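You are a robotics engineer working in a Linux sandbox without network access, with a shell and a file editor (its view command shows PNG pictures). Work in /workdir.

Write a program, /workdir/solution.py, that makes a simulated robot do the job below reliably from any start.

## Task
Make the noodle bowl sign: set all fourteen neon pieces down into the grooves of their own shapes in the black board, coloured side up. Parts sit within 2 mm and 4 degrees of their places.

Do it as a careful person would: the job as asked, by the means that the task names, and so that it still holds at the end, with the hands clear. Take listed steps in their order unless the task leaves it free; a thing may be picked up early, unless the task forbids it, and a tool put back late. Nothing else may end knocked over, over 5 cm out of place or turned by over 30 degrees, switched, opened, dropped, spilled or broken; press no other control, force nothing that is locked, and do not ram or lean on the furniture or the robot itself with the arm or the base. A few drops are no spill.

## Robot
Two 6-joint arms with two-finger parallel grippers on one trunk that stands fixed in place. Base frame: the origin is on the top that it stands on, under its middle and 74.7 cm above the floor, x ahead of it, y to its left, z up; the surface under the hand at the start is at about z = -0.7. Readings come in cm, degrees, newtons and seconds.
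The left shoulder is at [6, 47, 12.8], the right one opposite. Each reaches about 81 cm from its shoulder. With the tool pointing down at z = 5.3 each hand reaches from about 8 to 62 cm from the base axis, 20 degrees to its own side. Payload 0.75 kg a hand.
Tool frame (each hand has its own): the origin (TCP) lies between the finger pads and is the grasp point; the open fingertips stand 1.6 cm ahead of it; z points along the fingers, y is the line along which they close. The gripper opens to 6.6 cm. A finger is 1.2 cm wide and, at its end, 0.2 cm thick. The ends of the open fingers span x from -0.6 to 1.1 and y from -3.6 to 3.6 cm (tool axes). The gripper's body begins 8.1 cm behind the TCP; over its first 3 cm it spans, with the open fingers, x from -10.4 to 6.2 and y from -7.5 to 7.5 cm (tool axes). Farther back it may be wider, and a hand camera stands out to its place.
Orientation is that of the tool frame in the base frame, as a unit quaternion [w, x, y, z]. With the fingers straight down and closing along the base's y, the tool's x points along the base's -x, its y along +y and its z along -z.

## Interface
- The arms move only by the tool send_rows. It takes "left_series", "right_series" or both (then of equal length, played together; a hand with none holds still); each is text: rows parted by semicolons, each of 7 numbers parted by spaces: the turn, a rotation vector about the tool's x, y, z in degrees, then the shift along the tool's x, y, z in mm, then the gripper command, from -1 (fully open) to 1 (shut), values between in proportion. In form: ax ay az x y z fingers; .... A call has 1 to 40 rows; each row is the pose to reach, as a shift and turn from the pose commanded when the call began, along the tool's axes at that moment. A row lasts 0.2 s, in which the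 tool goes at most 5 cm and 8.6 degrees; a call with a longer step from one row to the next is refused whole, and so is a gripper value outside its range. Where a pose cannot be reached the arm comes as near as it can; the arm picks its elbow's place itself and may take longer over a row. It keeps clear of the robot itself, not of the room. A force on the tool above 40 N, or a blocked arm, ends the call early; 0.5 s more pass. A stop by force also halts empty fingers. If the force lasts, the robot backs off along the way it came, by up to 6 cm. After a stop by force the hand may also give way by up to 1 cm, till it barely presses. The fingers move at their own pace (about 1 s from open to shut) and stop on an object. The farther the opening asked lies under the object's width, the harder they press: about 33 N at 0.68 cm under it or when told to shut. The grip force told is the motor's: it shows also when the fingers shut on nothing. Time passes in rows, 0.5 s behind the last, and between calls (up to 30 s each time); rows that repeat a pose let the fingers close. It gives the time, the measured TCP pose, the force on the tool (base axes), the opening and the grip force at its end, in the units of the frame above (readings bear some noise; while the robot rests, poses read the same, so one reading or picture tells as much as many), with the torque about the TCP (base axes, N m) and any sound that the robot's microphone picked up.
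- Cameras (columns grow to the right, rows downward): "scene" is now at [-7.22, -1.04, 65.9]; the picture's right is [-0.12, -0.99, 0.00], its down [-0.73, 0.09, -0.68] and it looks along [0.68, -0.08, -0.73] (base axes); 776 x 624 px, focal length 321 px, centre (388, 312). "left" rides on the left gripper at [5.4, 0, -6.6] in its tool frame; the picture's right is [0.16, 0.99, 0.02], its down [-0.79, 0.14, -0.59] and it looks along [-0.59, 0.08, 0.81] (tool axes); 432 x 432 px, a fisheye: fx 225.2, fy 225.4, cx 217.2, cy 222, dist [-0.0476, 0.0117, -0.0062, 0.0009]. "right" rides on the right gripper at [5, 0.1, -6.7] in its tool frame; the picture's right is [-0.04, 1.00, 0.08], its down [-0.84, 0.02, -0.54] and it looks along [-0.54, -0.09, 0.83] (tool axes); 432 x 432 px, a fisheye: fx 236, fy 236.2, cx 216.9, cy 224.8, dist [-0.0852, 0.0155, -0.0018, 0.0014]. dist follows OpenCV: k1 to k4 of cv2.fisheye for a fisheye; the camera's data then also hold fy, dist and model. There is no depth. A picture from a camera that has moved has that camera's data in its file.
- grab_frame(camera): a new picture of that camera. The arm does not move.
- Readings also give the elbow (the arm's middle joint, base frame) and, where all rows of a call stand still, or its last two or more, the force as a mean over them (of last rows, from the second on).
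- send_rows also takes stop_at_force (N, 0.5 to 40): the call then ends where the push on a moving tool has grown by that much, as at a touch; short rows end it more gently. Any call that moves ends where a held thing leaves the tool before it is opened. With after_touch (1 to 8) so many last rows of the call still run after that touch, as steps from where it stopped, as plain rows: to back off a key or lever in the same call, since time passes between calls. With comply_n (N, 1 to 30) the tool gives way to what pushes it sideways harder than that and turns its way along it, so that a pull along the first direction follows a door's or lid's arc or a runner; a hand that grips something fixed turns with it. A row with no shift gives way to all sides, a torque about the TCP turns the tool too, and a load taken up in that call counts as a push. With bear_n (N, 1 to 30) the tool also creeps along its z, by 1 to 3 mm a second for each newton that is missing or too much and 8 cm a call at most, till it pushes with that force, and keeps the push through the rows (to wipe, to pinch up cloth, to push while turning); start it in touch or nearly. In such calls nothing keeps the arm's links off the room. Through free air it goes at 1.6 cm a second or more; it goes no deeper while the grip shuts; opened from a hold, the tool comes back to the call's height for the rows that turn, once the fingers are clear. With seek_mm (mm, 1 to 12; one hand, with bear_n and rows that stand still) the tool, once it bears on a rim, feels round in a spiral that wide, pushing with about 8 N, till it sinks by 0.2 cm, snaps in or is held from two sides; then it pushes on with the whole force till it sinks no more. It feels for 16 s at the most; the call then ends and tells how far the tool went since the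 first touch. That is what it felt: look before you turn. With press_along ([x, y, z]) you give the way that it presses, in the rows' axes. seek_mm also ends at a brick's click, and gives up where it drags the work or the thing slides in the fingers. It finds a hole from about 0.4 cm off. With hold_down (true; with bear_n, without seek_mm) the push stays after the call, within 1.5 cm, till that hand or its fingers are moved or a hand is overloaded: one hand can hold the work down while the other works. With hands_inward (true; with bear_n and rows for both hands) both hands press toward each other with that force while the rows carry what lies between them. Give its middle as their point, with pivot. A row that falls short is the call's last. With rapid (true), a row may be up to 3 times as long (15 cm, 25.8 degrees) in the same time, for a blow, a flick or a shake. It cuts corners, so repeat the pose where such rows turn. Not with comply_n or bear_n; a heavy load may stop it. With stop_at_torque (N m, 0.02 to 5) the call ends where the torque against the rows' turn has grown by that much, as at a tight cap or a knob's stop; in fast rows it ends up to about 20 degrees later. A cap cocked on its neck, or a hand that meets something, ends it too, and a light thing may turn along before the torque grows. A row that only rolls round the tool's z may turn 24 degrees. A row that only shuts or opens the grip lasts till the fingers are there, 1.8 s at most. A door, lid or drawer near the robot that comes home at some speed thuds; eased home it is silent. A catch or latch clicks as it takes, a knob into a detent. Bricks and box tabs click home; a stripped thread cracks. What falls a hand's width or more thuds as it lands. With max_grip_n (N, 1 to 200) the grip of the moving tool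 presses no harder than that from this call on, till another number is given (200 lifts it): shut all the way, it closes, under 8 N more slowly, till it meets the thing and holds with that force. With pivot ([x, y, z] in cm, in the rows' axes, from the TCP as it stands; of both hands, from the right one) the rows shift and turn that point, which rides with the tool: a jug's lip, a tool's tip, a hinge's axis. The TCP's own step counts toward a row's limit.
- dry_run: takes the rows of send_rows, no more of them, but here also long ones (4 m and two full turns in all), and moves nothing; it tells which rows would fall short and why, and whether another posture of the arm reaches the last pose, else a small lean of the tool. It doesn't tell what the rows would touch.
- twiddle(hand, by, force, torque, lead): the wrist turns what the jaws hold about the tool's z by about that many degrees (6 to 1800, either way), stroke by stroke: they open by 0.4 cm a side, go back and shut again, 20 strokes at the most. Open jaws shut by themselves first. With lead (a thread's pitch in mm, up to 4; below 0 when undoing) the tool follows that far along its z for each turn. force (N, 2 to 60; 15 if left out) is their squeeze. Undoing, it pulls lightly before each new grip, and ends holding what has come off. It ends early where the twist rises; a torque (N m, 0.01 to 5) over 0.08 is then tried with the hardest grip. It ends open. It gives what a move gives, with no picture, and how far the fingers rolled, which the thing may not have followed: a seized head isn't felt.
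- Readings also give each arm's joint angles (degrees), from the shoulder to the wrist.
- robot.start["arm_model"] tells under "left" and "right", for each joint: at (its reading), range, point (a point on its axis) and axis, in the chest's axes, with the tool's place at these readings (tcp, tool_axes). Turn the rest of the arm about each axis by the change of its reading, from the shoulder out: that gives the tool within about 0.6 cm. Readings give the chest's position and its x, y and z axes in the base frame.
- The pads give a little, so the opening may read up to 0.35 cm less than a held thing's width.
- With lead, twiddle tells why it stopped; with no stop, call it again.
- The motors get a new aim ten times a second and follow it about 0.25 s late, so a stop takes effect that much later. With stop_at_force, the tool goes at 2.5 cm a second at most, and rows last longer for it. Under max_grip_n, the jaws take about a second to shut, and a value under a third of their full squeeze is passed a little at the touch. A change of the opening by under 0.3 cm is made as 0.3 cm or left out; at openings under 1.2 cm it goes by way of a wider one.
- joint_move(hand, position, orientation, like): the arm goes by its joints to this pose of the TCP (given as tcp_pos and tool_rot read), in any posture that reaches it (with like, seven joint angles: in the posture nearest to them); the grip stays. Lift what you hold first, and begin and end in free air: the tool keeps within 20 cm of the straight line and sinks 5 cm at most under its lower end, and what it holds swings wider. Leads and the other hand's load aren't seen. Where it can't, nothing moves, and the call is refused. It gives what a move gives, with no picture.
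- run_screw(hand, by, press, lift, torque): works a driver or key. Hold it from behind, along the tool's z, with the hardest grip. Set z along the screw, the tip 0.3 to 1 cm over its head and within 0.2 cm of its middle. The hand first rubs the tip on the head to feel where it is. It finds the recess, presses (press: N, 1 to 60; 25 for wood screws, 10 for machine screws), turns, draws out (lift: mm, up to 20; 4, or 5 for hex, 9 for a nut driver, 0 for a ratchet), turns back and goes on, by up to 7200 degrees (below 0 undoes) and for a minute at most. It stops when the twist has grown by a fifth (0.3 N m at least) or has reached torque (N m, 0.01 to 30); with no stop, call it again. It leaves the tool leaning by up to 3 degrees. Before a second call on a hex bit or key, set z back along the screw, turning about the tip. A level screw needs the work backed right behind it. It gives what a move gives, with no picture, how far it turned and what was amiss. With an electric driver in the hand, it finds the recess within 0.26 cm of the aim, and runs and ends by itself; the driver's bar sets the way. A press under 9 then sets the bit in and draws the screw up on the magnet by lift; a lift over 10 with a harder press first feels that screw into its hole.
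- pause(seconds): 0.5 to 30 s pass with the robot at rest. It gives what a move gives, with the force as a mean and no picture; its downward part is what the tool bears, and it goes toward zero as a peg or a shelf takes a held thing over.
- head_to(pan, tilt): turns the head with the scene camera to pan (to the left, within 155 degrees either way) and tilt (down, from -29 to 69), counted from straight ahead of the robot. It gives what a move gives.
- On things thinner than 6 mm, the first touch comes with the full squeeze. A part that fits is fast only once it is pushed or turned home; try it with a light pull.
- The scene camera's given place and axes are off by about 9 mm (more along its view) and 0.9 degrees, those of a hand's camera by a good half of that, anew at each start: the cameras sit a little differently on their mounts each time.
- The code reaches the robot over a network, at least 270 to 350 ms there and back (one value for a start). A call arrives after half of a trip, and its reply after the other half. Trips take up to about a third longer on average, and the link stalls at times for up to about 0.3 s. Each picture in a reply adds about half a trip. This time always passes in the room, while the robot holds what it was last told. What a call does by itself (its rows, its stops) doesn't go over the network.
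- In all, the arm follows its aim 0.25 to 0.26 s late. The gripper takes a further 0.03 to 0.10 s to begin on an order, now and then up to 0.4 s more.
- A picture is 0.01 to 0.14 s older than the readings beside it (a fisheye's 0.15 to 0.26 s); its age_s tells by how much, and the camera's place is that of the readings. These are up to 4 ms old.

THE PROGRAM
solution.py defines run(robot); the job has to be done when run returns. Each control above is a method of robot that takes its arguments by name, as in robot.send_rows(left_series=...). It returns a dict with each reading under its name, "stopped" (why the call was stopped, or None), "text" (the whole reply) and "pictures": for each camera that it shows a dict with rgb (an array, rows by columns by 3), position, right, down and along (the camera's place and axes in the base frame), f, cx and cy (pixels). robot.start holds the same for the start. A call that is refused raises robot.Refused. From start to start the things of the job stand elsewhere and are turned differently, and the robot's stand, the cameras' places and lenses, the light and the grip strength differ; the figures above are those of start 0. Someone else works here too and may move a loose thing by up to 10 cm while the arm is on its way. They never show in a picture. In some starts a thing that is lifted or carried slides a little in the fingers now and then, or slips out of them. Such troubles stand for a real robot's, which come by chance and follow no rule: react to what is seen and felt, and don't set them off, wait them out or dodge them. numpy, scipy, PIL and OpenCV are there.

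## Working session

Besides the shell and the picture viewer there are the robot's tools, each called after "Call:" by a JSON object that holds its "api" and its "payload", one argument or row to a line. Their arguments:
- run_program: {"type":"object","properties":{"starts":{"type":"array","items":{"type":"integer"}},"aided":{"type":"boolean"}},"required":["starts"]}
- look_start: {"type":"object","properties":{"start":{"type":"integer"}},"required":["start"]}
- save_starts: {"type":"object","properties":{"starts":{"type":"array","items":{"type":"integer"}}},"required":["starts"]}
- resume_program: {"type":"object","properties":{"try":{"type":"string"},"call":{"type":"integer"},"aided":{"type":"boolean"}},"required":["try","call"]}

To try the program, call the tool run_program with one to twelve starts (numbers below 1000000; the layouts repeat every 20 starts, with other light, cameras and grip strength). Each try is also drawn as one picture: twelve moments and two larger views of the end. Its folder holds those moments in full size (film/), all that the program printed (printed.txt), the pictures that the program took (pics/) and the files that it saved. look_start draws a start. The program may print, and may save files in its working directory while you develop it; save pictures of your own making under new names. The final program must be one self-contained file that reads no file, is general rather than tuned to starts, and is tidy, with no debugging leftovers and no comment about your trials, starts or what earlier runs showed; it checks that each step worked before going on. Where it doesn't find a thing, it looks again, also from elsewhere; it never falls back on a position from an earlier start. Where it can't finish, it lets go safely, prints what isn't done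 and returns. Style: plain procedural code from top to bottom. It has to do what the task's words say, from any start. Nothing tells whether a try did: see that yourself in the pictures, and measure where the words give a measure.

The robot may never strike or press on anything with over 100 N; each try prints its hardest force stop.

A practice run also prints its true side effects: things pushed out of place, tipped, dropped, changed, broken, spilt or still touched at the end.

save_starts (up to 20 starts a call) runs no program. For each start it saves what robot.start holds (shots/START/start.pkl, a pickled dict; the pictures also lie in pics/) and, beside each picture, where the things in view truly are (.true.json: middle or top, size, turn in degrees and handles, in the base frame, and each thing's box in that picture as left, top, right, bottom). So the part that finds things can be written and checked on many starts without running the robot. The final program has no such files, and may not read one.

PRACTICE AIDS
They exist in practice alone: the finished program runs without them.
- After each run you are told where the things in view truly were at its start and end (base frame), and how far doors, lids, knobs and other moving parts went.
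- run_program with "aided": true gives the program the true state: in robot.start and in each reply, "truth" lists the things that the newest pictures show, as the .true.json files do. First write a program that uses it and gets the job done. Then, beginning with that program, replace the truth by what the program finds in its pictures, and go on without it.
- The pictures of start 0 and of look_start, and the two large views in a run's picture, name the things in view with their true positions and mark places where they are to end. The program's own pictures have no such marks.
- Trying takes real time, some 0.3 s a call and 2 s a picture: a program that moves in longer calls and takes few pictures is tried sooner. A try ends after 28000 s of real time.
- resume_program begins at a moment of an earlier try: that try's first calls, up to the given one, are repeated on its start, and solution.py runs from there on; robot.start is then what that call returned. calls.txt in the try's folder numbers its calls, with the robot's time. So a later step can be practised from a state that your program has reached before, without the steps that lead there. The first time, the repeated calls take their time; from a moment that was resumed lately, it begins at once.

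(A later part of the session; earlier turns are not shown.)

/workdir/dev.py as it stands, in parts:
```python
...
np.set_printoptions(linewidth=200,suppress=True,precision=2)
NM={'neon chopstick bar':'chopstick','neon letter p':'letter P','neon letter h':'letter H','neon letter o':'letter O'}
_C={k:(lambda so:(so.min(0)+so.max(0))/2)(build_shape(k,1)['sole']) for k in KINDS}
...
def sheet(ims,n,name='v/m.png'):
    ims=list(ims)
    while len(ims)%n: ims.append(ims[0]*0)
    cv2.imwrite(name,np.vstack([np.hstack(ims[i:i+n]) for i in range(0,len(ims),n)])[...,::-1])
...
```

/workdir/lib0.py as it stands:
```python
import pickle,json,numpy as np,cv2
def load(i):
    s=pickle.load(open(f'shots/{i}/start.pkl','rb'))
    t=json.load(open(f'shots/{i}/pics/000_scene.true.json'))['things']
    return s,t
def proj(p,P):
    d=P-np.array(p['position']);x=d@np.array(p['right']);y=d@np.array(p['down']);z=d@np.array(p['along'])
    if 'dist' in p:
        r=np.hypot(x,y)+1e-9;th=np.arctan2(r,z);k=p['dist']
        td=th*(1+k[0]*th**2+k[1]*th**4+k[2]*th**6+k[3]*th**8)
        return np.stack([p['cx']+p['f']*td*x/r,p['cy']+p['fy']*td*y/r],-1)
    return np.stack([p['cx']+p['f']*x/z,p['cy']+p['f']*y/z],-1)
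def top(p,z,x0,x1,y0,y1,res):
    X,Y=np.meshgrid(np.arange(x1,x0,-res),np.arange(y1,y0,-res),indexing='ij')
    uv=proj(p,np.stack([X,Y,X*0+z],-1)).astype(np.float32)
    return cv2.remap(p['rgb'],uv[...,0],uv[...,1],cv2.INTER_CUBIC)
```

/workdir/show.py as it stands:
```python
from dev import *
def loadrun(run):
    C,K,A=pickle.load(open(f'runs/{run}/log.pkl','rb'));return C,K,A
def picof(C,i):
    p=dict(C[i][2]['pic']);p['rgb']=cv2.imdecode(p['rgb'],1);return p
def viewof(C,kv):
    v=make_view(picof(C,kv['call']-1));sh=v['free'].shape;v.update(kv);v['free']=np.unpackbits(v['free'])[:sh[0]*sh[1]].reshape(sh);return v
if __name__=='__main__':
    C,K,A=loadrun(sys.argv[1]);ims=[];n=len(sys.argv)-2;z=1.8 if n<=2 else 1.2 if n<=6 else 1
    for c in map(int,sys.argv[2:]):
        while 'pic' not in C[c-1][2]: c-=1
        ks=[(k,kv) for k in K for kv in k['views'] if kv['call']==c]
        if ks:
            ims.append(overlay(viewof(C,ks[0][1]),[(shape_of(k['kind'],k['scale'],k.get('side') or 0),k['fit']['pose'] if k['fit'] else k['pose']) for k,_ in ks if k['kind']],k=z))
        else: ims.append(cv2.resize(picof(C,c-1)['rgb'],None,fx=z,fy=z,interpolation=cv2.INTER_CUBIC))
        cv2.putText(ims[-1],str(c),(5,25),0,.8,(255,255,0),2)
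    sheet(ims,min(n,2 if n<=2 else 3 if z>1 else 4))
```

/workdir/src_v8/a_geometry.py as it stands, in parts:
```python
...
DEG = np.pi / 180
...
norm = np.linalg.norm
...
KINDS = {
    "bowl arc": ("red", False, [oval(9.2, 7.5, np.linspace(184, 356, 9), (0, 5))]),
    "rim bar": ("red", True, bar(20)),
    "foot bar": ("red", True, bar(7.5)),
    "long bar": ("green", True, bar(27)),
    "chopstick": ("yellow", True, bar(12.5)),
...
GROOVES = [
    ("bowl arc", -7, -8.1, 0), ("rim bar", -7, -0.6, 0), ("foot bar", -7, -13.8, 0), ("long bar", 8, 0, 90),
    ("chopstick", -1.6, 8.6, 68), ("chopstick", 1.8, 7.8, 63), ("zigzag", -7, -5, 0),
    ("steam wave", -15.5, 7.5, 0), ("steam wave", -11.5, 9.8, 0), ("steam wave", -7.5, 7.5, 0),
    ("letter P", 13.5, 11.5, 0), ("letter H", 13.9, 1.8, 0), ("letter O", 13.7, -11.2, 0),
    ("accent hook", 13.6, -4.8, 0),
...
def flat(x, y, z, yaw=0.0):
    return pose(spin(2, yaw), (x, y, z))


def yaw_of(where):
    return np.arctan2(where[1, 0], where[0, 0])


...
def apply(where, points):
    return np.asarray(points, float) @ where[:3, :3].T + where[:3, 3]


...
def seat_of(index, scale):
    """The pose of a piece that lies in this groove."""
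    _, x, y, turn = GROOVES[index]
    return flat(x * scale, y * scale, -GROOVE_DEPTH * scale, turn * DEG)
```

Call:
{"api": "run_program", "payload": {
  "starts": [300,301,302,303,304,305,306,307,308,309]
}}

```text
start 300: the program ran to its end; ended at 1060 s after 494 calls; force stops 0; side effects: none; picture: runs/030_start300/film.png
truly, at the start (base frame, cm): grooved sign board middle [35.8, -7.4, -0.1], turned -91.0 degrees; neon bowl arc middle [45.9, 28.2, 0.7], turned 107.0 degrees; neon rim bar middle [38.1, -45.7, 0.7], turned -3.0 degrees; neon foot bar middle [22.7, 32.4, 0.7], turned 72.0 degrees; neon zigzag middle [38.9, 23.4, 0.7], turned -82.0 degrees; neon steam wave middle [30.7, 32.9, 0.7], turned -75.0 degrees; neon steam wave middle [31.7, 28.2, 0.7], turned -111.0 degrees; neon steam wave middle [30.4, 21.4, 0.7], turned 59.0 degrees; neon chopstick bar middle [44.2, -42.0, 0.7], turned 176.0 degrees; neon chopstick bar middle [27.0, -40.2, 0.7], turned 161.0 degrees; neon long bar middle [34.2, -50.8, 0.7], turned 173.0 degrees; neon letter p middle [36.4, -34.6, 0.7], turned 109.0 degrees; neon letter h middle [49.4, -35.4, 0.7], turned -29.0 degrees; neon letter o middle [26.2, -33.4, 0.7], turned -11.0 degrees; neon accent hook middle [26.0, 20.3, 0.7], turned -141.0 degrees; grey parts tray middle [37.0, 26.5, 0.0], turned -88.0 degrees
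truly, at the end (base frame, cm): grooved sign board middle [35.8, -7.4, -0.1], turned -91.0 degrees; neon bowl arc middle [28.4, 0.0, 0.9], turned -92.0 degrees; neon rim bar middle [35.3, -0.3, 0.9], turned -91.0 degrees; neon foot bar middle [21.7, 0.2, 0.9], turned -92.0 degrees; neon zigzag middle [30.8, 0.0, 0.9], turned -92.0 degrees; neon steam wave middle [46.1, 4.2, 0.9], turned -92.0 degrees; neon steam wave middle [43.8, 8.4, 0.9], turned -91.0 degrees; neon steam wave middle [43.7, 0.2, 0.9], turned -92.0 degrees; neon chopstick bar middle [44.7, -6.0, 0.9], turned -23.0 degrees; neon chopstick bar middle [43.8, -9.5, 0.9], turned 152.0 degrees; neon long bar middle [35.7, -15.7, 0.9], turned 179.0 degrees; neon letter p middle [46.6, -22.3, 0.9], turned -91.0 degrees; neon letter h middle [37.4, -21.8, 0.9], turned -91.0 degrees; neon letter o middle [24.2, -22.1, 0.9], turned -91.0 degrees; neon accent hook middle [30.5, -21.2, 0.9], turned -91.0 degrees; blue jumper lead middle [35.4, -60.6, 0.0]
All fourteen pieces are seated.

start 301: the program ran to its end; ended at 1056 s after 483 calls; force stops 0; side effects: none; picture: runs/030_start301/film.png
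truly, at the start (base frame, cm): grooved sign board middle [39.8, -5.5, 0.5], turned -90.0 degrees; neon bowl arc middle [48.9, 27.8, 1.2], turned -92.0 degrees; neon rim bar middle [40.2, -45.1, 1.2], turned 177.0 degrees; neon foot bar middle [24.1, 33.9, 1.2], turned -72.0 degrees; neon zigzag middle [40.3, 26.1, 1.2], turned 91.0 degrees; neon steam wave middle [30.4, 34.0, 1.2], turned 126.0 degrees; neon steam wave middle [29.8, 28.3, 1.2], turned -31.0 degrees; neon steam wave middle [33.4, 22.1, 1.2], turned 91.0 degrees; neon chopstick bar middle [42.7, -39.5, 1.2], turned 178.0 degrees; neon chopstick bar middle [29.9, -40.3, 1.2], turned -15.0 degrees; neon long bar middle [36.7, -50.0, 1.2], turned 179.0 degrees; neon letter p middle [49.5, -33.0, 1.2], turned 52.0 degrees; neon letter h middle [38.0, -33.8, 1.2], turned -100.0 degrees; neon letter o middle [28.0, -34.0, 1.2], turned 85.0 degrees; neon accent hook middle [25.0, 22.0, 1.2], turned -159.0 degrees; grey parts tray middle [37.2, 27.9, 0.6], turned -88.0 degrees
truly, at the end (base frame, cm): grooved sign board middle [39.8, -5.5, 0.5], turned -90.0 degrees; neon bowl arc middle [32.3, 1.7, 1.5], turned -91.0 degrees; neon rim bar middle [39.2, 1.6, 1.5], turned 90.0 degrees; neon foot bar middle [25.6, 1.7, 1.5], turned 90.0 degrees; neon zigzag middle [34.7, 1.6, 1.5], turned -90.0 degrees; neon steam wave middle [47.6, 2.2, 1.5], turned 90.0 degrees; neon steam wave middle [47.4, 10.4, 1.5], turned -90.0 degrees; neon steam wave middle [49.8, 6.3, 1.5], turned 90.0 degrees; neon chopstick bar middle [47.8, -7.4, 1.5], turned -27.0 degrees; neon chopstick bar middle [48.6, -3.9, 1.5], turned 158.0 degrees; neon long bar middle [39.9, -13.8, 1.5], turned -180.0 degrees; neon letter p middle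 [50.9, -20.0, 1.5], turned -90.0 degrees; neon letter h middle [41.7, -19.9, 1.5], turned 90.0 degrees; neon letter o middle [28.5, -20.5, 1.5], turned -90.0 degrees; neon accent hook middle [34.8, -19.4, 1.5], turned -90.0 degrees; red jumper plug middle [26.1, 53.5, 0.9], turned -56.0 degrees
All fourteen pieces are seated.

start 302: the program ran to its end; ended at 1358 s after 601 calls; force stops 0; side effects: none; picture: runs/030_start302/film.png
truly, at the start (base frame, cm): grooved sign board middle [41.7, 3.1, 0.0], turned 14.0 degrees; neon bowl arc middle [46.2, 38.0, 0.7], turned -88.0 degrees; neon rim bar middle [37.1, -34.2, 0.7], turned -2.0 degrees; neon foot bar middle [26.3, 36.5, 0.7], turned 60.0 degrees; neon zigzag middle [40.8, 32.4, 0.7], turned 100.0 degrees; neon steam wave middle [34.9, 41.0, 0.7], turned 67.0 degrees; neon steam wave middle [32.7, 35.2, 0.7], turned -64.0 degrees; neon steam wave middle [35.9, 29.2, 0.7], turned 10.0 degrees; neon chopstick bar middle [44.9, -27.4, 0.7], turned -166.0 degrees; neon chopstick bar middle [28.8, -30.7, 0.7], turned -163.0 degrees; neon long bar middle [35.0, -38.4, 0.7], turned -174.0 degrees; neon letter p middle [36.0, -24.0, 0.7], turned -33.0 degrees; neon letter h middle [25.3, -22.6, 0.7], turned 125.0 degrees; neon letter o middle [43.1, -21.5, 0.7], turned -167.0 degrees; neon accent hook middle [26.7, 28.7, 0.7], turned -21.0 degrees; brown parts tray middle [35.3, -29.1, 0.1], turned -86.0 degrees
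truly, at the end (base frame, cm): grooved sign board middle [41.7, 3.0, 0.0], turned 14.0 degrees; neon bowl arc middle [36.7, -5.6, 0.9], turned 14.0 degrees; neon rim bar middle [35.1, 0.8, 0.9], turned -166.0 degrees; neon foot bar middle [38.2, -11.7, 0.9], turned 14.0 degrees; neon zigzag middle [36.2, -3.3, 0.9], turned 14.0 degrees; neon steam wave middle [25.3, 6.5, 0.9], turned 14.0 degrees; neon steam wave middle [28.5, 9.6, 0.9], turned -167.0 degrees; neon steam wave middle [32.8, 8.4, 0.9], turned -167.0 degrees; neon chopstick bar middle [41.5, 10.8, 0.9], turned 77.0 degrees; neon chopstick bar middle [38.2, 10.8, 0.9], turned 82.0 degrees; neon long bar middle [49.2, 4.8, 0.9], turned 104.0 degrees; neon letter p middle [52.5, 16.6, 0.9], turned 14.0 degrees; neon letter h middle [54.4, 8.0, 0.9], turned -166.0 degrees; neon letter o middle [58.0, -4.1, 0.9], turned 14.0 degrees; neon accent hook middle [55.5, 1.5, 0.9], turned 14.0 degrees; white jumper lead middle [32.6, 58.4, 0.1]
All fourteen pieces are seated.

start 303: the program ran to its end; ended at 1175 s after 535 calls; force stops 0; side effects: none; picture: runs/030_start303/film.png
truly, at the start (base frame, cm): grooved sign board middle [44.0, -0.3, 0.4], turned -97.0 degrees; neon bowl arc middle [54.3, 33.1, 1.2], turned 89.0 degrees; neon rim bar middle [36.6, -37.8, 1.2], turned 171.0 degrees; neon foot bar middle [27.4, 40.7, 1.2], turned 95.0 degrees; neon zigzag middle [43.0, 30.1, 1.2], turned 83.0 degrees; neon steam wave middle [39.4, 42.1, 1.2], turned 7.0 degrees; neon steam wave middle [35.9, 35.8, 1.2], turned 75.0 degrees; neon steam wave middle [36.5, 27.1, 1.2], turned -147.0 degrees; neon chopstick bar middle [45.2, -33.3, 1.2], turned -5.0 degrees; neon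 chopstick bar middle [28.2, -34.0, 1.2], turned 171.0 degrees; neon long bar middle [37.6, -42.2, 1.2], turned 168.0 degrees; neon letter p middle [50.9, -26.6, 1.2], turned 69.0 degrees; neon letter h middle [39.5, -27.2, 1.2], turned 75.0 degrees; neon letter o middle [27.1, -25.7, 1.2], turned -3.0 degrees; neon accent hook middle [27.5, 30.7, 1.2], turned 168.0 degrees; brown parts tray middle [37.2, -33.3, 0.5], turned -97.0 degrees
truly, at the end (base frame, cm): grooved sign board middle [44.0, -0.3, 0.4], turned -97.0 degrees; neon bowl arc middle [37.7, 7.5, 1.4], turned -98.0 degrees; neon rim bar middle [44.3, 6.6, 1.4], turned 83.0 degrees; neon foot bar middle [31.2, 8.4, 1.4], turned 82.0 degrees; neon zigzag middle [39.9, 7.2, 1.4], turned -97.0 degrees; neon steam wave middle [53.3, 14.0, 1.4], turned 82.0 degrees; neon steam wave middle [55.1, 9.8, 1.4], turned 82.0 degrees; neon steam wave middle [52.3, 6.1, 1.4], turned 82.0 degrees; neon chopstick bar middle [52.7, 0.1, 1.4], turned -30.0 degrees; neon chopstick bar middle [51.4, -3.1, 1.4], turned 146.0 degrees; neon long bar middle [42.9, -8.3, 1.4], turned 172.0 degrees; neon letter p middle [52.8, -15.7, 1.4], turned -98.0 degrees; neon letter h middle [43.9, -14.3, 1.4], turned 82.0 degrees; neon letter o middle [31.3, -13.2, 1.4], turned -98.0 degrees; neon accent hook middle [37.3, -12.9, 1.4], turned -96.0 degrees; red jumper plug middle [29.6, 59.2, 0.8], turned -134.0 degrees
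All fourteen pieces are seated.

start 304: the program ran to its end; ended at 1020 s after 499 calls; force stops 0; side effects: none; picture: runs/030_start304/film.png
truly, at the start (base frame, cm): grooved sign board middle [35.2, -5.0, 0.4], turned -86.0 degrees; neon bowl arc middle [43.4, 29.2, 1.1], turned 87.0 degrees; neon rim bar middle [37.5, -44.2, 1.1], turned 0.0 degrees; neon foot bar middle [19.6, 33.3, 1.1], turned 106.0 degrees; neon zigzag middle [36.9, 28.8, 1.1], turned -92.0 degrees; neon steam wave middle [27.9, 37.2, 1.1], turned 141.0 degrees; neon steam wave middle [29.2, 31.8, 1.1], turned 101.0 degrees; neon steam wave middle [29.4, 25.4, 1.1], turned -84.0 degrees; neon chopstick bar middle [42.6, -37.7, 1.1], turned -178.0 degrees; neon chopstick bar middle [27.5, -39.6, 1.1], turned -180.0 degrees; neon long bar middle [34.4, -48.5, 1.1], turned 4.0 degrees; neon letter p middle [37.3, -30.8, 1.1], turned 104.0 degrees; neon letter h middle [46.8, -31.1, 1.1], turned -90.0 degrees; neon letter o middle [25.2, -34.1, 1.1], turned -39.0 degrees; neon accent hook middle [21.4, 24.2, 1.1], turned -136.0 degrees; grey parts tray middle [34.7, 29.7, 0.4], turned -87.0 degrees
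truly, at the end (base frame, cm): grooved sign board middle [35.2, -5.0, 0.4], turned -86.0 degrees; neon bowl arc middle [26.9, 1.7, 1.3], turned -86.0 degrees; neon rim bar middle [33.9, 2.1, 1.3], turned -86.0 degrees; neon foot bar middle [20.2, 1.2, 1.3], turned 94.0 degrees; neon zigzag middle [29.4, 1.9, 1.3], turned -86.0 degrees; neon steam wave middle [44.4, 7.7, 1.3], turned 94.0 degrees; neon steam wave middle [41.6, 11.7, 1.3], turned 94.0 degrees; neon steam wave middle [42.3, 3.3, 1.3], turned 94.0 degrees; neon chopstick bar middle [43.9, -2.7, 1.3], turned -18.0 degrees; neon chopstick bar middle [43.3, -6.3, 1.3], turned 157.0 degrees; neon long bar middle [35.7, -13.4, 1.3], turned 4.0 degrees; neon letter p middle [47.4, -18.9, 1.3], turned -86.0 degrees; neon letter h middle [38.1, -19.3, 1.3], turned -86.0 degrees; neon letter o middle [24.8, -21.0, 1.3], turned -86.0 degrees; neon accent hook middle [31.2, -19.4, 1.3], turned -87.0 degrees; red jumper lead middle [34.0, 55.4, 0.4]
All fourteen pieces are seated.

start 305: the program ran to its end; ended at 1165 s after 555 calls; force stops 0; side effects: none; picture: runs/030_start305/film.png
truly, at the start (base frame, cm): grooved sign board middle [36.4, 8.9, -0.2], turned -84.0 degrees; neon bowl arc middle [47.2, 43.8, 0.6], turned 100.0 degrees; neon rim bar middle [45.6, -28.9, 0.6], turned -168.0 degrees; neon foot bar middle [25.9, 43.8, 0.6], turned 88.0 degrees; neon zigzag middle [39.4, 42.0, 0.6], turned 90.0 degrees; neon steam wave middle [32.6, 49.4, 0.6], turned -116.0 degrees; neon steam wave middle [30.5, 42.8, 0.6], turned 42.0 degrees; neon steam wave middle [31.8, 36.0, 0.6], turned 65.0 degrees; neon chopstick bar middle [47.3, -24.4, 0.6], turned -171.0 degrees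; neon chopstick bar middle [33.6, -28.1, 0.6], turned -175.0 degrees; neon long bar middle [41.5, -33.1, 0.6], turned -170.0 degrees; neon letter p middle [49.7, -16.7, 0.6], turned 32.0 degrees; neon letter h middle [40.6, -19.2, 0.6], turned -110.0 degrees; neon letter o middle [30.5, -22.6, 0.6], turned -66.0 degrees; neon accent hook middle [23.8, 36.6, 0.6], turned -77.0 degrees; grey parts tray middle [37.6, 42.3, -0.1], turned -84.0 degrees
truly, at the end (base frame, cm): grooved sign board middle [36.3, 8.9, -0.2], turned -84.0 degrees; neon bowl arc middle [27.9, 15.3, 0.8], turned -84.0 degrees; neon rim bar middle [34.9, 16.0, 0.8], turned -83.0 degrees; neon foot bar middle [21.2, 14.5, 0.8], turned 96.0 degrees; neon zigzag middle [30.4, 15.5, 0.8], turned -83.0 degrees; neon steam wave middle [42.2, 25.8, 0.8], turned 96.0 degrees; neon steam wave middle [45.1, 22.0, 0.8], turned -84.0 degrees; neon steam wave middle [43.2, 17.5, 0.8], turned 96.0 degrees; neon chopstick bar middle [44.6, 7.9, 0.8], turned -20.0 degrees; neon chopstick bar middle [45.0, 11.6, 0.8], turned -16.0 degrees; neon long bar middle [37.2, 0.5, 0.8], turned 6.0 degrees; neon letter p middle [49.1, -4.5, 0.8], turned -83.0 degrees; neon letter h middle [39.8, -5.4, 0.8], turned 96.0 degrees; neon letter o middle [26.6, -7.5, 0.8], turned -84.0 degrees; neon accent hook middle [32.8, -5.7, 0.8], turned -84.0 degrees; yellow jumper plug middle [31.5, -52.8, 0.2], turned -80.0 degrees
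All fourteen pieces are seated.

start 306: the program ran to its end; ended at 979 s after 460 calls; force stops 0; side effects: none; picture: runs/030_start306/film.png
truly, at the start (base frame, cm): grooved sign board middle [37.4, 2.7, 0.2], turned 179.0 degrees; neon bowl arc middle [46.7, 36.3, 0.9], turned 85.0 degrees; neon rim bar middle [39.9, -33.9, 0.9], turned -176.0 degrees; neon foot bar middle [21.7, 39.4, 0.9], turned 93.0 degrees; neon zigzag middle [36.0, 34.0, 0.9], turned -85.0 degrees; neon steam wave middle [29.2, 42.0, 0.9], turned -100.0 degrees; neon steam wave middle [28.3, 37.4, 0.9], turned 52.0 degrees; neon steam wave middle [31.9, 30.1, 0.9], turned 48.0 degrees; neon chopstick bar middle [45.3, -30.3, 0.9], turned 179.0 degrees; neon chopstick bar middle [29.1, -31.2, 0.9], turned -178.0 degrees; neon long bar middle [39.4, -38.7, 0.9], turned -179.0 degrees; neon letter p middle [37.4, -24.4, 0.9], turned 15.0 degrees; neon letter h middle [48.9, -24.1, 0.9], turned -79.0 degrees; neon letter o middle [27.3, -23.7, 0.9], turned 114.0 degrees; neon accent hook middle [22.8, 31.9, 0.9], turned -89.0 degrees; grey parts tray middle [35.4, 36.0, 0.2], turned -89.0 degrees
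truly, at the end (base frame, cm): grooved sign board middle [37.4, 2.7, 0.2], turned 179.0 degrees; neon bowl arc middle [44.9, 10.3, 1.2], turned 179.0 degrees; neon rim bar middle [44.7, 3.2, 1.2], turned -1.0 degrees; neon foot bar middle [45.0, 17.1, 1.2], turned -1.0 degrees; neon zigzag middle [44.9, 7.8, 1.2], turned 179.0 degrees; neon steam wave middle [53.6, -5.5, 1.2], turned -1.0 degrees; neon steam wave middle [45.1, -5.4, 1.2], turned 179.0 degrees; neon steam wave middle [49.3, -7.9, 1.2], turned 178.0 degrees; neon chopstick bar middle [38.9, -6.4, 1.2], turned -113.0 degrees; neon chopstick bar middle [35.4, -5.5, 1.2], turned -118.0 degrees; neon long bar middle [28.9, 2.8, 1.2], turned -91.0 degrees; neon letter p middle [22.2, -8.5, 1.2], turned 179.0 degrees; neon letter h middle [22.7, 1.0, 1.2], turned 179.0 degrees; neon letter o middle [22.4, 14.6, 1.2], turned 178.0 degrees; neon accent hook middle [23.3, 8.2, 1.2], turned 179.0 degrees; yellow jumper plug middle [25.4, -56.8, 0.6], turned -84.0 degrees
All fourteen pieces are seated.

start 307: the program ran to its end; ended at 1299 s after 610 calls; force stops 0; side effects: none; picture: runs/030_start307/film.png
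truly, at the start (base frame, cm): grooved sign board middle [37.7, -2.8, 0.4], turned 5.0 degrees; neon bowl arc middle [44.1, 31.5, 1.2], turned 83.0 degrees; neon rim bar middle [33.1, -43.6, 1.2], turned 2.0 degrees; neon foot bar middle [21.5, 35.7, 1.2], turned -104.0 degrees; neon zigzag middle [35.2, 28.4, 1.2], turned 92.0 degrees; neon steam wave middle [30.1, 37.5, 1.2], turned -78.0 degrees; neon steam wave middle [29.6, 30.8, 1.2], turned -155.0 degrees; neon steam wave middle [29.5, 24.8, 1.2], turned 77.0 degrees; neon chopstick bar middle [43.1, -39.7, 1.2], turned -176.0 degrees; neon chopstick bar middle [27.2, -40.6, 1.2], turned -4.0 degrees; neon long bar middle [37.8, -47.2, 1.2], turned 177.0 degrees; neon letter p middle [46.6, -34.2, 1.2], turned 96.0 degrees; neon letter h middle [36.1, -34.1, 1.2], turned 96.0 degrees; neon letter o middle [24.3, -34.6, 1.2], turned 164.0 degrees; neon accent hook middle [22.2, 25.6, 1.2], turned -31.0 degrees; brown parts tray middle [36.1, -39.2, 0.5], turned -87.0 degrees
truly, at the end (base frame, cm): grooved sign board middle [37.7, -2.8, 0.4], turned 5.0 degrees; neon bowl arc middle [31.1, -11.0, 1.4], turned 5.0 degrees; neon rim bar middle [30.5, -4.1, 1.4], turned -175.0 degrees; neon foot bar middle [31.7, -17.6, 1.4], turned -175.0 degrees; neon zigzag middle [30.8, -8.5, 1.4], turned 5.0 degrees; neon steam wave middle [21.0, 3.6, 1.4], turned -176.0 degrees; neon steam wave middle [29.2, 4.4, 1.4], turned -176.0 degrees; neon steam wave middle [24.9, 6.3, 1.4], turned 5.0 degrees; neon chopstick bar middle [35.2, 5.9, 1.4], turned -107.0 degrees; neon chopstick bar middle [38.8, 5.5, 1.4], turned -112.0 degrees; neon long bar middle [45.9, -2.1, 1.4], turned 95.0 degrees; neon letter p middle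 [51.4, 9.7, 1.4], turned 5.0 degrees; neon letter h middle [51.8, 0.3, 1.4], turned 5.0 degrees; neon letter o middle [53.6, -12.9, 1.4], turned 4.0 degrees; neon accent hook middle [52.1, -6.6, 1.4], turned 6.0 degrees; green jumper lead middle [32.0, 61.8, 0.5]
All fourteen pieces are seated.

start 308: the program ran to its end; ended at 1007 s after 467 calls; force stops 0; side effects: none; picture: runs/030_start308/film.png
truly, at the start (base frame, cm): grooved sign board middle [40.1, -3.9, 0.5], turned -93.0 degrees; neon bowl arc middle [48.4, 29.5, 1.2], turned -90.0 degrees; neon rim bar middle [41.7, -43.1, 1.2], turned -170.0 degrees; neon foot bar middle [25.1, 32.6, 1.2], turned -86.0 degrees; neon zigzag middle [41.3, 27.5, 1.2], turned -63.0 degrees; neon steam wave middle [34.7, 34.9, 1.2], turned -29.0 degrees; neon steam wave middle [30.9, 30.3, 1.2], turned -107.0 degrees; neon steam wave middle [33.2, 23.3, 1.2], turned 78.0 degrees; neon chopstick bar middle [47.2, -38.7, 1.2], turned -172.0 degrees; neon chopstick bar middle [33.2, -38.1, 1.2], turned -167.0 degrees; neon long bar middle [40.1, -48.0, 1.2], turned -171.0 degrees; neon letter p middle [40.8, -31.9, 1.2], turned 31.0 degrees; neon letter h middle [50.0, -31.3, 1.2], turned -71.0 degrees; neon letter o middle [31.5, -33.0, 1.2], turned 110.0 degrees; neon accent hook middle [23.5, 23.8, 1.2], turned -4.0 degrees; grey parts tray middle [38.4, 28.8, 0.6], turned -91.0 degrees
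truly, at the end (base frame, cm): grooved sign board middle [40.1, -3.9, 0.5], turned -93.0 degrees; neon bowl arc middle [33.6, 2.9, 1.4], turned -92.0 degrees; neon rim bar middle [39.9, 2.6, 1.4], turned 88.0 degrees; neon foot bar middle [27.6, 3.2, 1.4], turned 87.0 degrees; neon zigzag middle [35.8, 2.8, 1.4], turned -92.0 degrees; neon steam wave middle [47.4, 2.8, 1.4], turned 87.0 degrees; neon steam wave middle [47.7, 10.2, 1.4], turned -93.0 degrees; neon steam wave middle [49.6, 6.4, 1.4], turned 88.0 degrees; neon chopstick bar middle [47.3, -5.8, 1.4], turned -29.0 degrees; neon chopstick bar middle [48.1, -2.7, 1.4], turned -25.0 degrees; neon long bar middle [39.7, -11.3, 1.4], turned 177.0 degrees; neon letter p middle [49.5, -17.4, 1.4], turned -93.0 degrees; neon letter h middle [41.2, -16.8, 1.4], turned -93.0 degrees; neon letter o middle [29.4, -16.8, 1.4], turned -93.0 degrees; neon accent hook middle [35.0, -16.1, 1.4], turned -93.0 degrees; red jumper plug middle [24.0, 56.6, 1.0], turned -106.0 degrees
All fourteen pieces are seated.

start 309: the program ran to its end; ended at 1002 s after 466 calls; force stops 0; side effects: none; picture: runs/030_start309/film.png
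truly, at the start (base frame, cm): grooved sign board middle [38.9, 7.0, 0.1], turned -162.0 degrees; neon bowl arc middle [47.4, 39.9, 0.8], turned 90.0 degrees; neon rim bar middle [43.5, -30.7, 0.8], turned -172.0 degrees; neon foot bar middle [23.9, 41.5, 0.8], turned 83.0 degrees; neon zigzag middle [40.9, 37.0, 0.8], turned 87.0 degrees; neon steam wave middle [30.9, 45.8, 0.8], turned 108.0 degrees; neon steam wave middle [30.4, 38.4, 0.8], turned -88.0 degrees; neon steam wave middle [33.2, 33.8, 0.8], turned 103.0 degrees; neon chopstick bar middle [49.4, -26.2, 0.8], turned -175.0 degrees; neon chopstick bar middle [32.9, -29.8, 0.8], turned -158.0 degrees; neon long bar middle [42.1, -34.9, 0.8], turned -172.0 degrees; neon letter p middle [40.5, -20.0, 0.8], turned 129.0 degrees; neon letter h middle [49.9, -18.9, 0.8], turned -72.0 degrees; neon letter o middle [31.3, -20.8, 0.8], turned 112.0 degrees; neon accent hook middle [25.1, 30.0, 0.8], turned -107.0 degrees; grey parts tray middle [37.8, 39.0, 0.2], turned -76.0 degrees
truly, at the end (base frame, cm): grooved sign board middle [38.8, 7.0, 0.1], turned -162.0 degrees; neon bowl arc middle [43.2, 16.1, 1.0], turned -162.0 degrees; neon rim bar middle [45.3, 9.7, 1.0], turned 18.0 degrees; neon foot bar middle [41.2, 22.3, 1.0], turned 18.0 degrees; neon zigzag middle [43.9, 14.0, 1.0], turned -162.0 degrees; neon steam wave middle [55.9, 4.7, 1.0], turned 17.0 degrees; neon steam wave middle [48.3, 2.3, 1.0], turned 18.0 degrees; neon steam wave middle [52.8, 1.3, 1.0], turned 18.0 degrees; neon chopstick bar middle [39.5, -0.9, 1.0], turned 81.0 degrees; neon chopstick bar middle [43.0, -0.7, 1.0], turned 86.0 degrees; neon long bar middle [31.2, 4.5, 1.0], turned 108.0 degrees; neon letter p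 middle [28.7, -7.7, 1.0], turned -163.0 degrees; neon letter h middle [26.2, 1.0, 1.0], turned -162.0 degrees; neon letter o middle [21.6, 13.0, 1.0], turned -162.0 degrees; neon accent hook middle [24.5, 7.6, 1.0], turned -162.0 degrees; yellow jumper plug middle [30.9, -56.1, 0.5], turned -76.0 degrees
All fourteen pieces are seated.
```

```bash
cd /workdir && ls runs/030_start300 runs/030_start300/film; cat ends.py | head -20; cat runs/030_start300/printed.txt; tail -3 runs/030_start300/calls.txt | cut -c1-200
```

```text
runs/030_start300:
calls.txt
film
film.png
pics
printed.txt
solution.py

runs/030_start300/film:
00_0s.png
01_38s.png
02_81s.png
03_108s.png
04_167s.png
05_243s.png
06_348s.png
07_482s.png
08_677s.png
09_795s.png
10_935s.png
11_1060s.png
from show import *
ims=[]
for d in sorted(sum((glob.glob(f'runs/{a}*') for a in sys.argv[1:]),[])):
    C,K,A=loadrun(d[5:]);im=cv2.resize(picof(C,len(C)-1)['rgb'][215:435,130:650],None,fx=1.6,fy=1.6,interpolation=cv2.INTER_CUBIC);cv2.putText(im,d[9:],(5,25),0,.8,(255,255,0),2);ims.append(im)
sheet(ims,2)
All fourteen pieces are seated.
492 1051.1 s send_rows
493 1051.4 s grab_frame
494 1059.6 s send_rows
```

View /workdir/runs/030_start302/film.png

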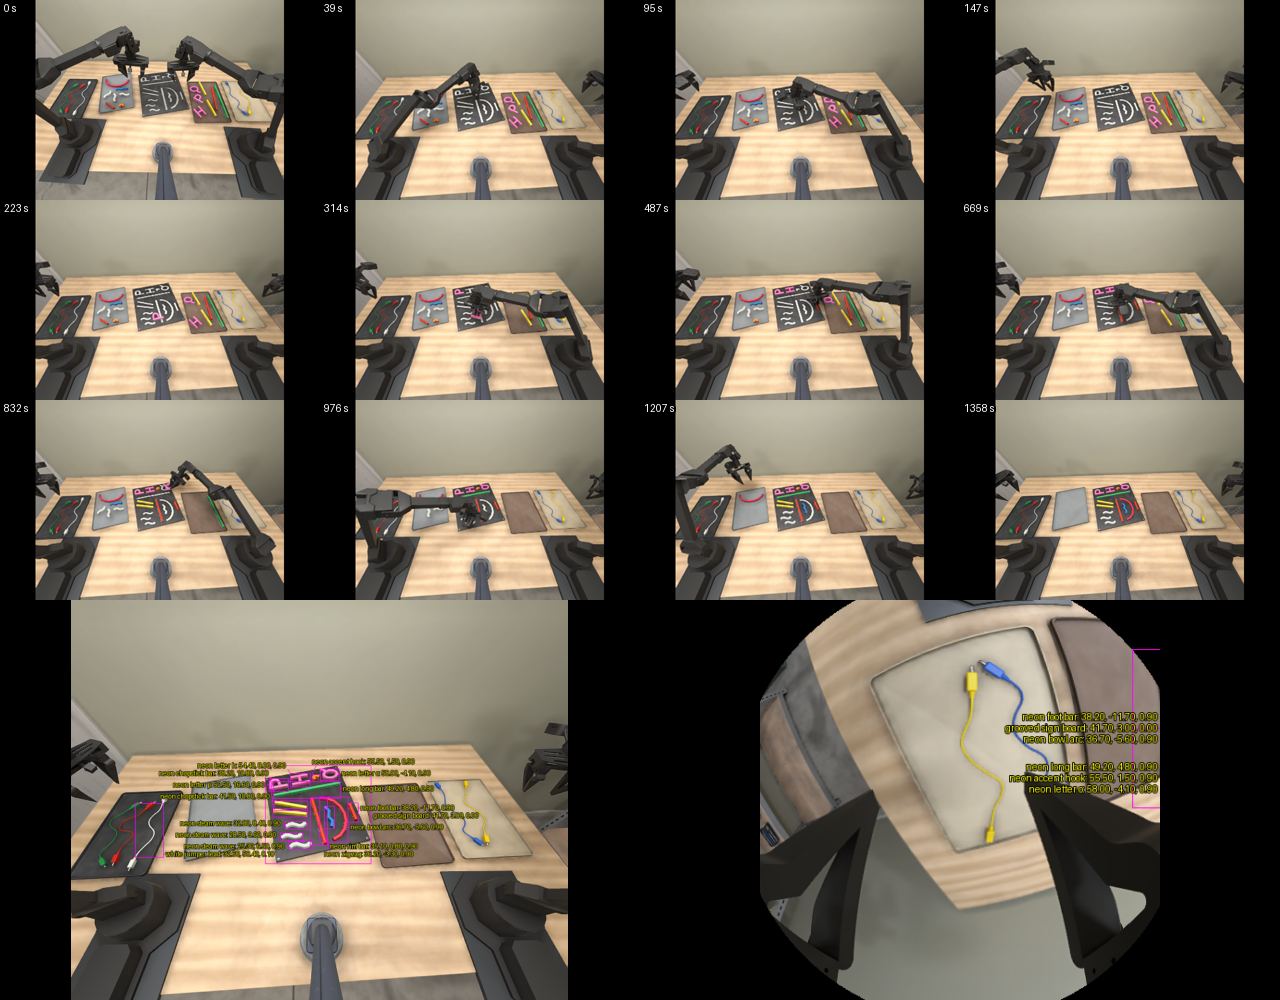

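```bash
cd /workdir && cat > e030.txt <<'E'
300 35.8 -7.4 -91;28.4 0.0 -92;35.3 -0.3 -91;21.7 0.2 -92;30.8 0.0 -92;46.1 4.2 -92;43.8 8.4 -91;43.7 0.2 -92;44.7 -6.0 -23;43.8 -9.5 152;35.7 -15.7 179;46.6 -22.3 -91;37.4 -21.8 -91;24.2 -22.1 -91;30.5 -21.2 -91
301 39.8 -5.5 -90;32.3 1.7 -91;39.2 1.6 90;25.6 1.7 90;34.7 1.6 -90;47.6 2.2 90;47.4 10.4 -90;49.8 6.3 90;47.8 -7.4 -27;48.6 -3.9 158;39.9 -13.8 -180;50.9 -20.0 -90;41.7 -19.9 90;28.5 -20.5 -90;34.8 -19.4 -90
302 41.7 3.0 14;36.7 -5.6 14;35.1 0.8 -166;38.2 -11.7 14;36.2 -3.3 14;25.3 6.5 14;28.5 9.6 -167;32.8 8.4 -167;41.5 10.8 77;38.2 10.8 82;49.2 4.8 104;52.5 16.6 14;54.4 8.0 -166;58.0 -4.1 14;55.5 1.5 14
303 44.0 -0.3 -97;37.7 7.5 -98;44.3 6.6 83;31.2 8.4 82;39.9 7.2 -97;53.3 14.0 82;55.1 9.8 82;52.3 6.1 82;52.7 0.1 -30;51.4 -3.1 146;42.9 -8.3 172;52.8 -15.7 -98;43.9 -14.3 82;31.3 -13.2 -98;37.3 -12.9 -96
304 35.2 -5.0 -86;26.9 1.7 -86;33.9 2.1 -86;20.2 1.2 94;29.4 1.9 -86;44.4 7.7 94;41.6 11.7 94;42.3 3.3 94;43.9 -2.7 -18;43.3 -6.3 157;35.7 -13.4 4;47.4 -18.9 -86;38.1 -19.3 -86;24.8 -21.0 -86;31.2 -19.4 -87
305 36.3 8.9 -84;27.9 15.3 -84;34.9 16.0 -83;21.2 14.5 96;30.4 15.5 -83;42.2 25.8 96;45.1 22.0 -84;43.2 17.5 96;44.6 7.9 -20;45.0 11.6 -16;37.2 0.5 6;49.1 -4.5 -83;39.8 -5.4 96;26.6 -7.5 -84;32.8 -5.7 -84
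306 37.4 2.7 179;44.9 10.3 179;44.7 3.2 -1;45.0 17.1 -1;44.9 7.8 179;53.6 -5.5 -1;45.1 -5.4 179;49.3 -7.9 178;38.9 -6.4 -113;35.4 -5.5 -118;28.9 2.8 -91;22.2 -8.5 179;22.7 1.0 179;22.4 14.6 178;23.3 8.2 179
307 37.7 -2.8 5;31.1 -11.0 5;30.5 -4.1 -175;31.7 -17.6 -175;30.8 -8.5 5;21.0 3.6 -176;29.2 4.4 -176;24.9 6.3 5;35.2 5.9 -107;38.8 5.5 -112;45.9 -2.1 95;51.4 9.7 5;51.8 0.3 5;53.6 -12.9 4;52.1 -6.6 6
308 40.1 -3.9 -93;33.6 2.9 -92;39.9 2.6 88;27.6 3.2 87;35.8 2.8 -92;47.4 2.8 87;47.7 10.2 -93;49.6 6.4 88;47.3 -5.8 -29;48.1 -2.7 -25;39.7 -11.3 177;49.5 -17.4 -93;41.2 -16.8 -93;29.4 -16.8 -93;35.0 -16.1 -93
309 38.8 7.0 -162;43.2 16.1 -162;45.3 9.7 18;41.2 22.3 18;43.9 14.0 -162;55.9 4.7 17;48.3 2.3 18;52.8 1.3 18;39.5 -0.9 81;43.0 -0.7 86;31.2 4.5 108;28.7 -7.7 -163;26.2 1.0 -162;21.6 13.0 -162;24.5 7.6 -162
E
cat > ev2.py <<'E'
from dev import *
from dev import _C
import json
order=['bowl arc','rim bar','foot bar','zigzag']+['steam wave']*3+['chopstick']*2+['long bar','letter P','letter H','letter O','accent hook']
ims=[]
for l in open(f'e{sys.argv[1]}.txt'):
    n,r=l.split(' ',1);R=np.array([[float(x) for x in p.split()] for p in r.split(';')]);b=R[0]
    t=json.load(open(sorted(glob.glob(f'shots/{int(n)%20}/**/*scene.true.json',recursive=True))[0]));t=t if isinstance(t,list) else next(v for v in t.values() if isinstance(v,list))
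    bd=[x for x in t if 'board' in x['name']][0];sc=sum(bd['size'][:2])/70
    def offs(dy):
        B=flat(*b[:2],0,(b[2]+dy)*DEG);o=[]
        for k,x in zip(order,R[1:]):
            m=180 if KINDS[k][1] else 360
            o.append(min((10*norm(x[:2]-apply(B@seat_of(i,sc),_C[k]*sc)[:2]),abs((x[2]-yaw_of(B@seat_of(i,sc))/DEG+m/2)%m-m/2),i) for i,g in enumerate(GROOVES) if g[0]==k))
        return np.array(o)
    o=min((offs(d) for d in np.arange(-.5,.51,.05)),key=lambda o:(o[:,0]**2).sum())
    print(n,'scale %.3f'%sc,'grooves',len(set(o[:,2])),'max mm %.1f'%o[:,0].max(),'max deg %.1f'%o[:,1].max())
    im=cv2.imread(sorted(glob.glob(f'runs/{sys.argv[1]}_start{n}/film/11_*'))[0])[...,::-1]
    im=cv2.resize(im[215:435,190:590],None,fx=1.3,fy=1.3,interpolation=cv2.INTER_CUBIC);cv2.putText(im,n,(5,25),0,.8,(255,255,0),2);ims.append(im)
sheet(ims,3)
E
python3 ev2.py 030
```

```text
300 scale 1.031 grooves 14 max mm 1.4 max deg 0.8
301 scale 1.027 grooves 14 max mm 1.3 max deg 1.1
302 scale 0.976 grooves 14 max mm 1.1 max deg 0.8
303 scale 0.997 grooves 14 max mm 1.3 max deg 1.4
304 scale 1.041 grooves 14 max mm 1.7 max deg 1.3
305 scale 1.041 grooves 14 max mm 1.3 max deg 0.6
306 scale 1.056 grooves 14 max mm 1.1 max deg 0.9
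307 scale 1.040 grooves 14 max mm 1.4 max deg 1.1
308 scale 0.929 grooves 14 max mm 1.3 max deg 0.5
309 scale 1.000 grooves 14 max mm 1.1 max deg 1.1
```

View /workdir/v/m.png

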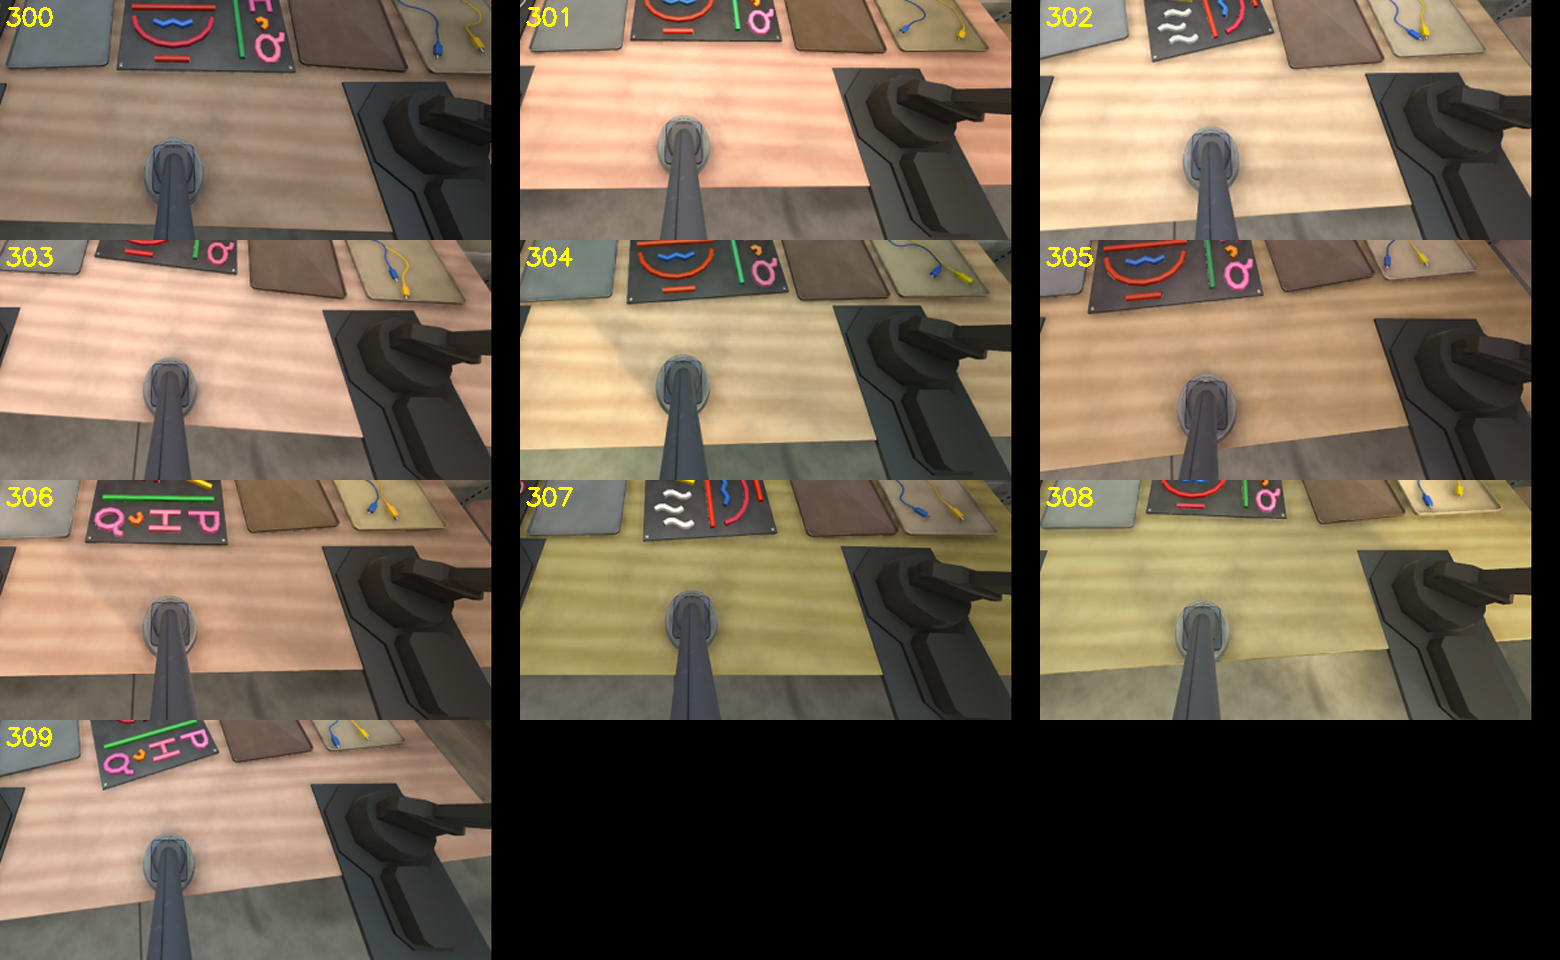

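```bash
cd /workdir && sed -i 's/im\[215:435,190:590\],None,fx=1.3,fy=1.3/im[140:280,180:380],None,fx=2.3,fy=2.3/; s/sheet(ims,3)/sheet(ims,4)/' ev2.py && python3 ev2.py 030 >/dev/null
```

```text
(no output)
```

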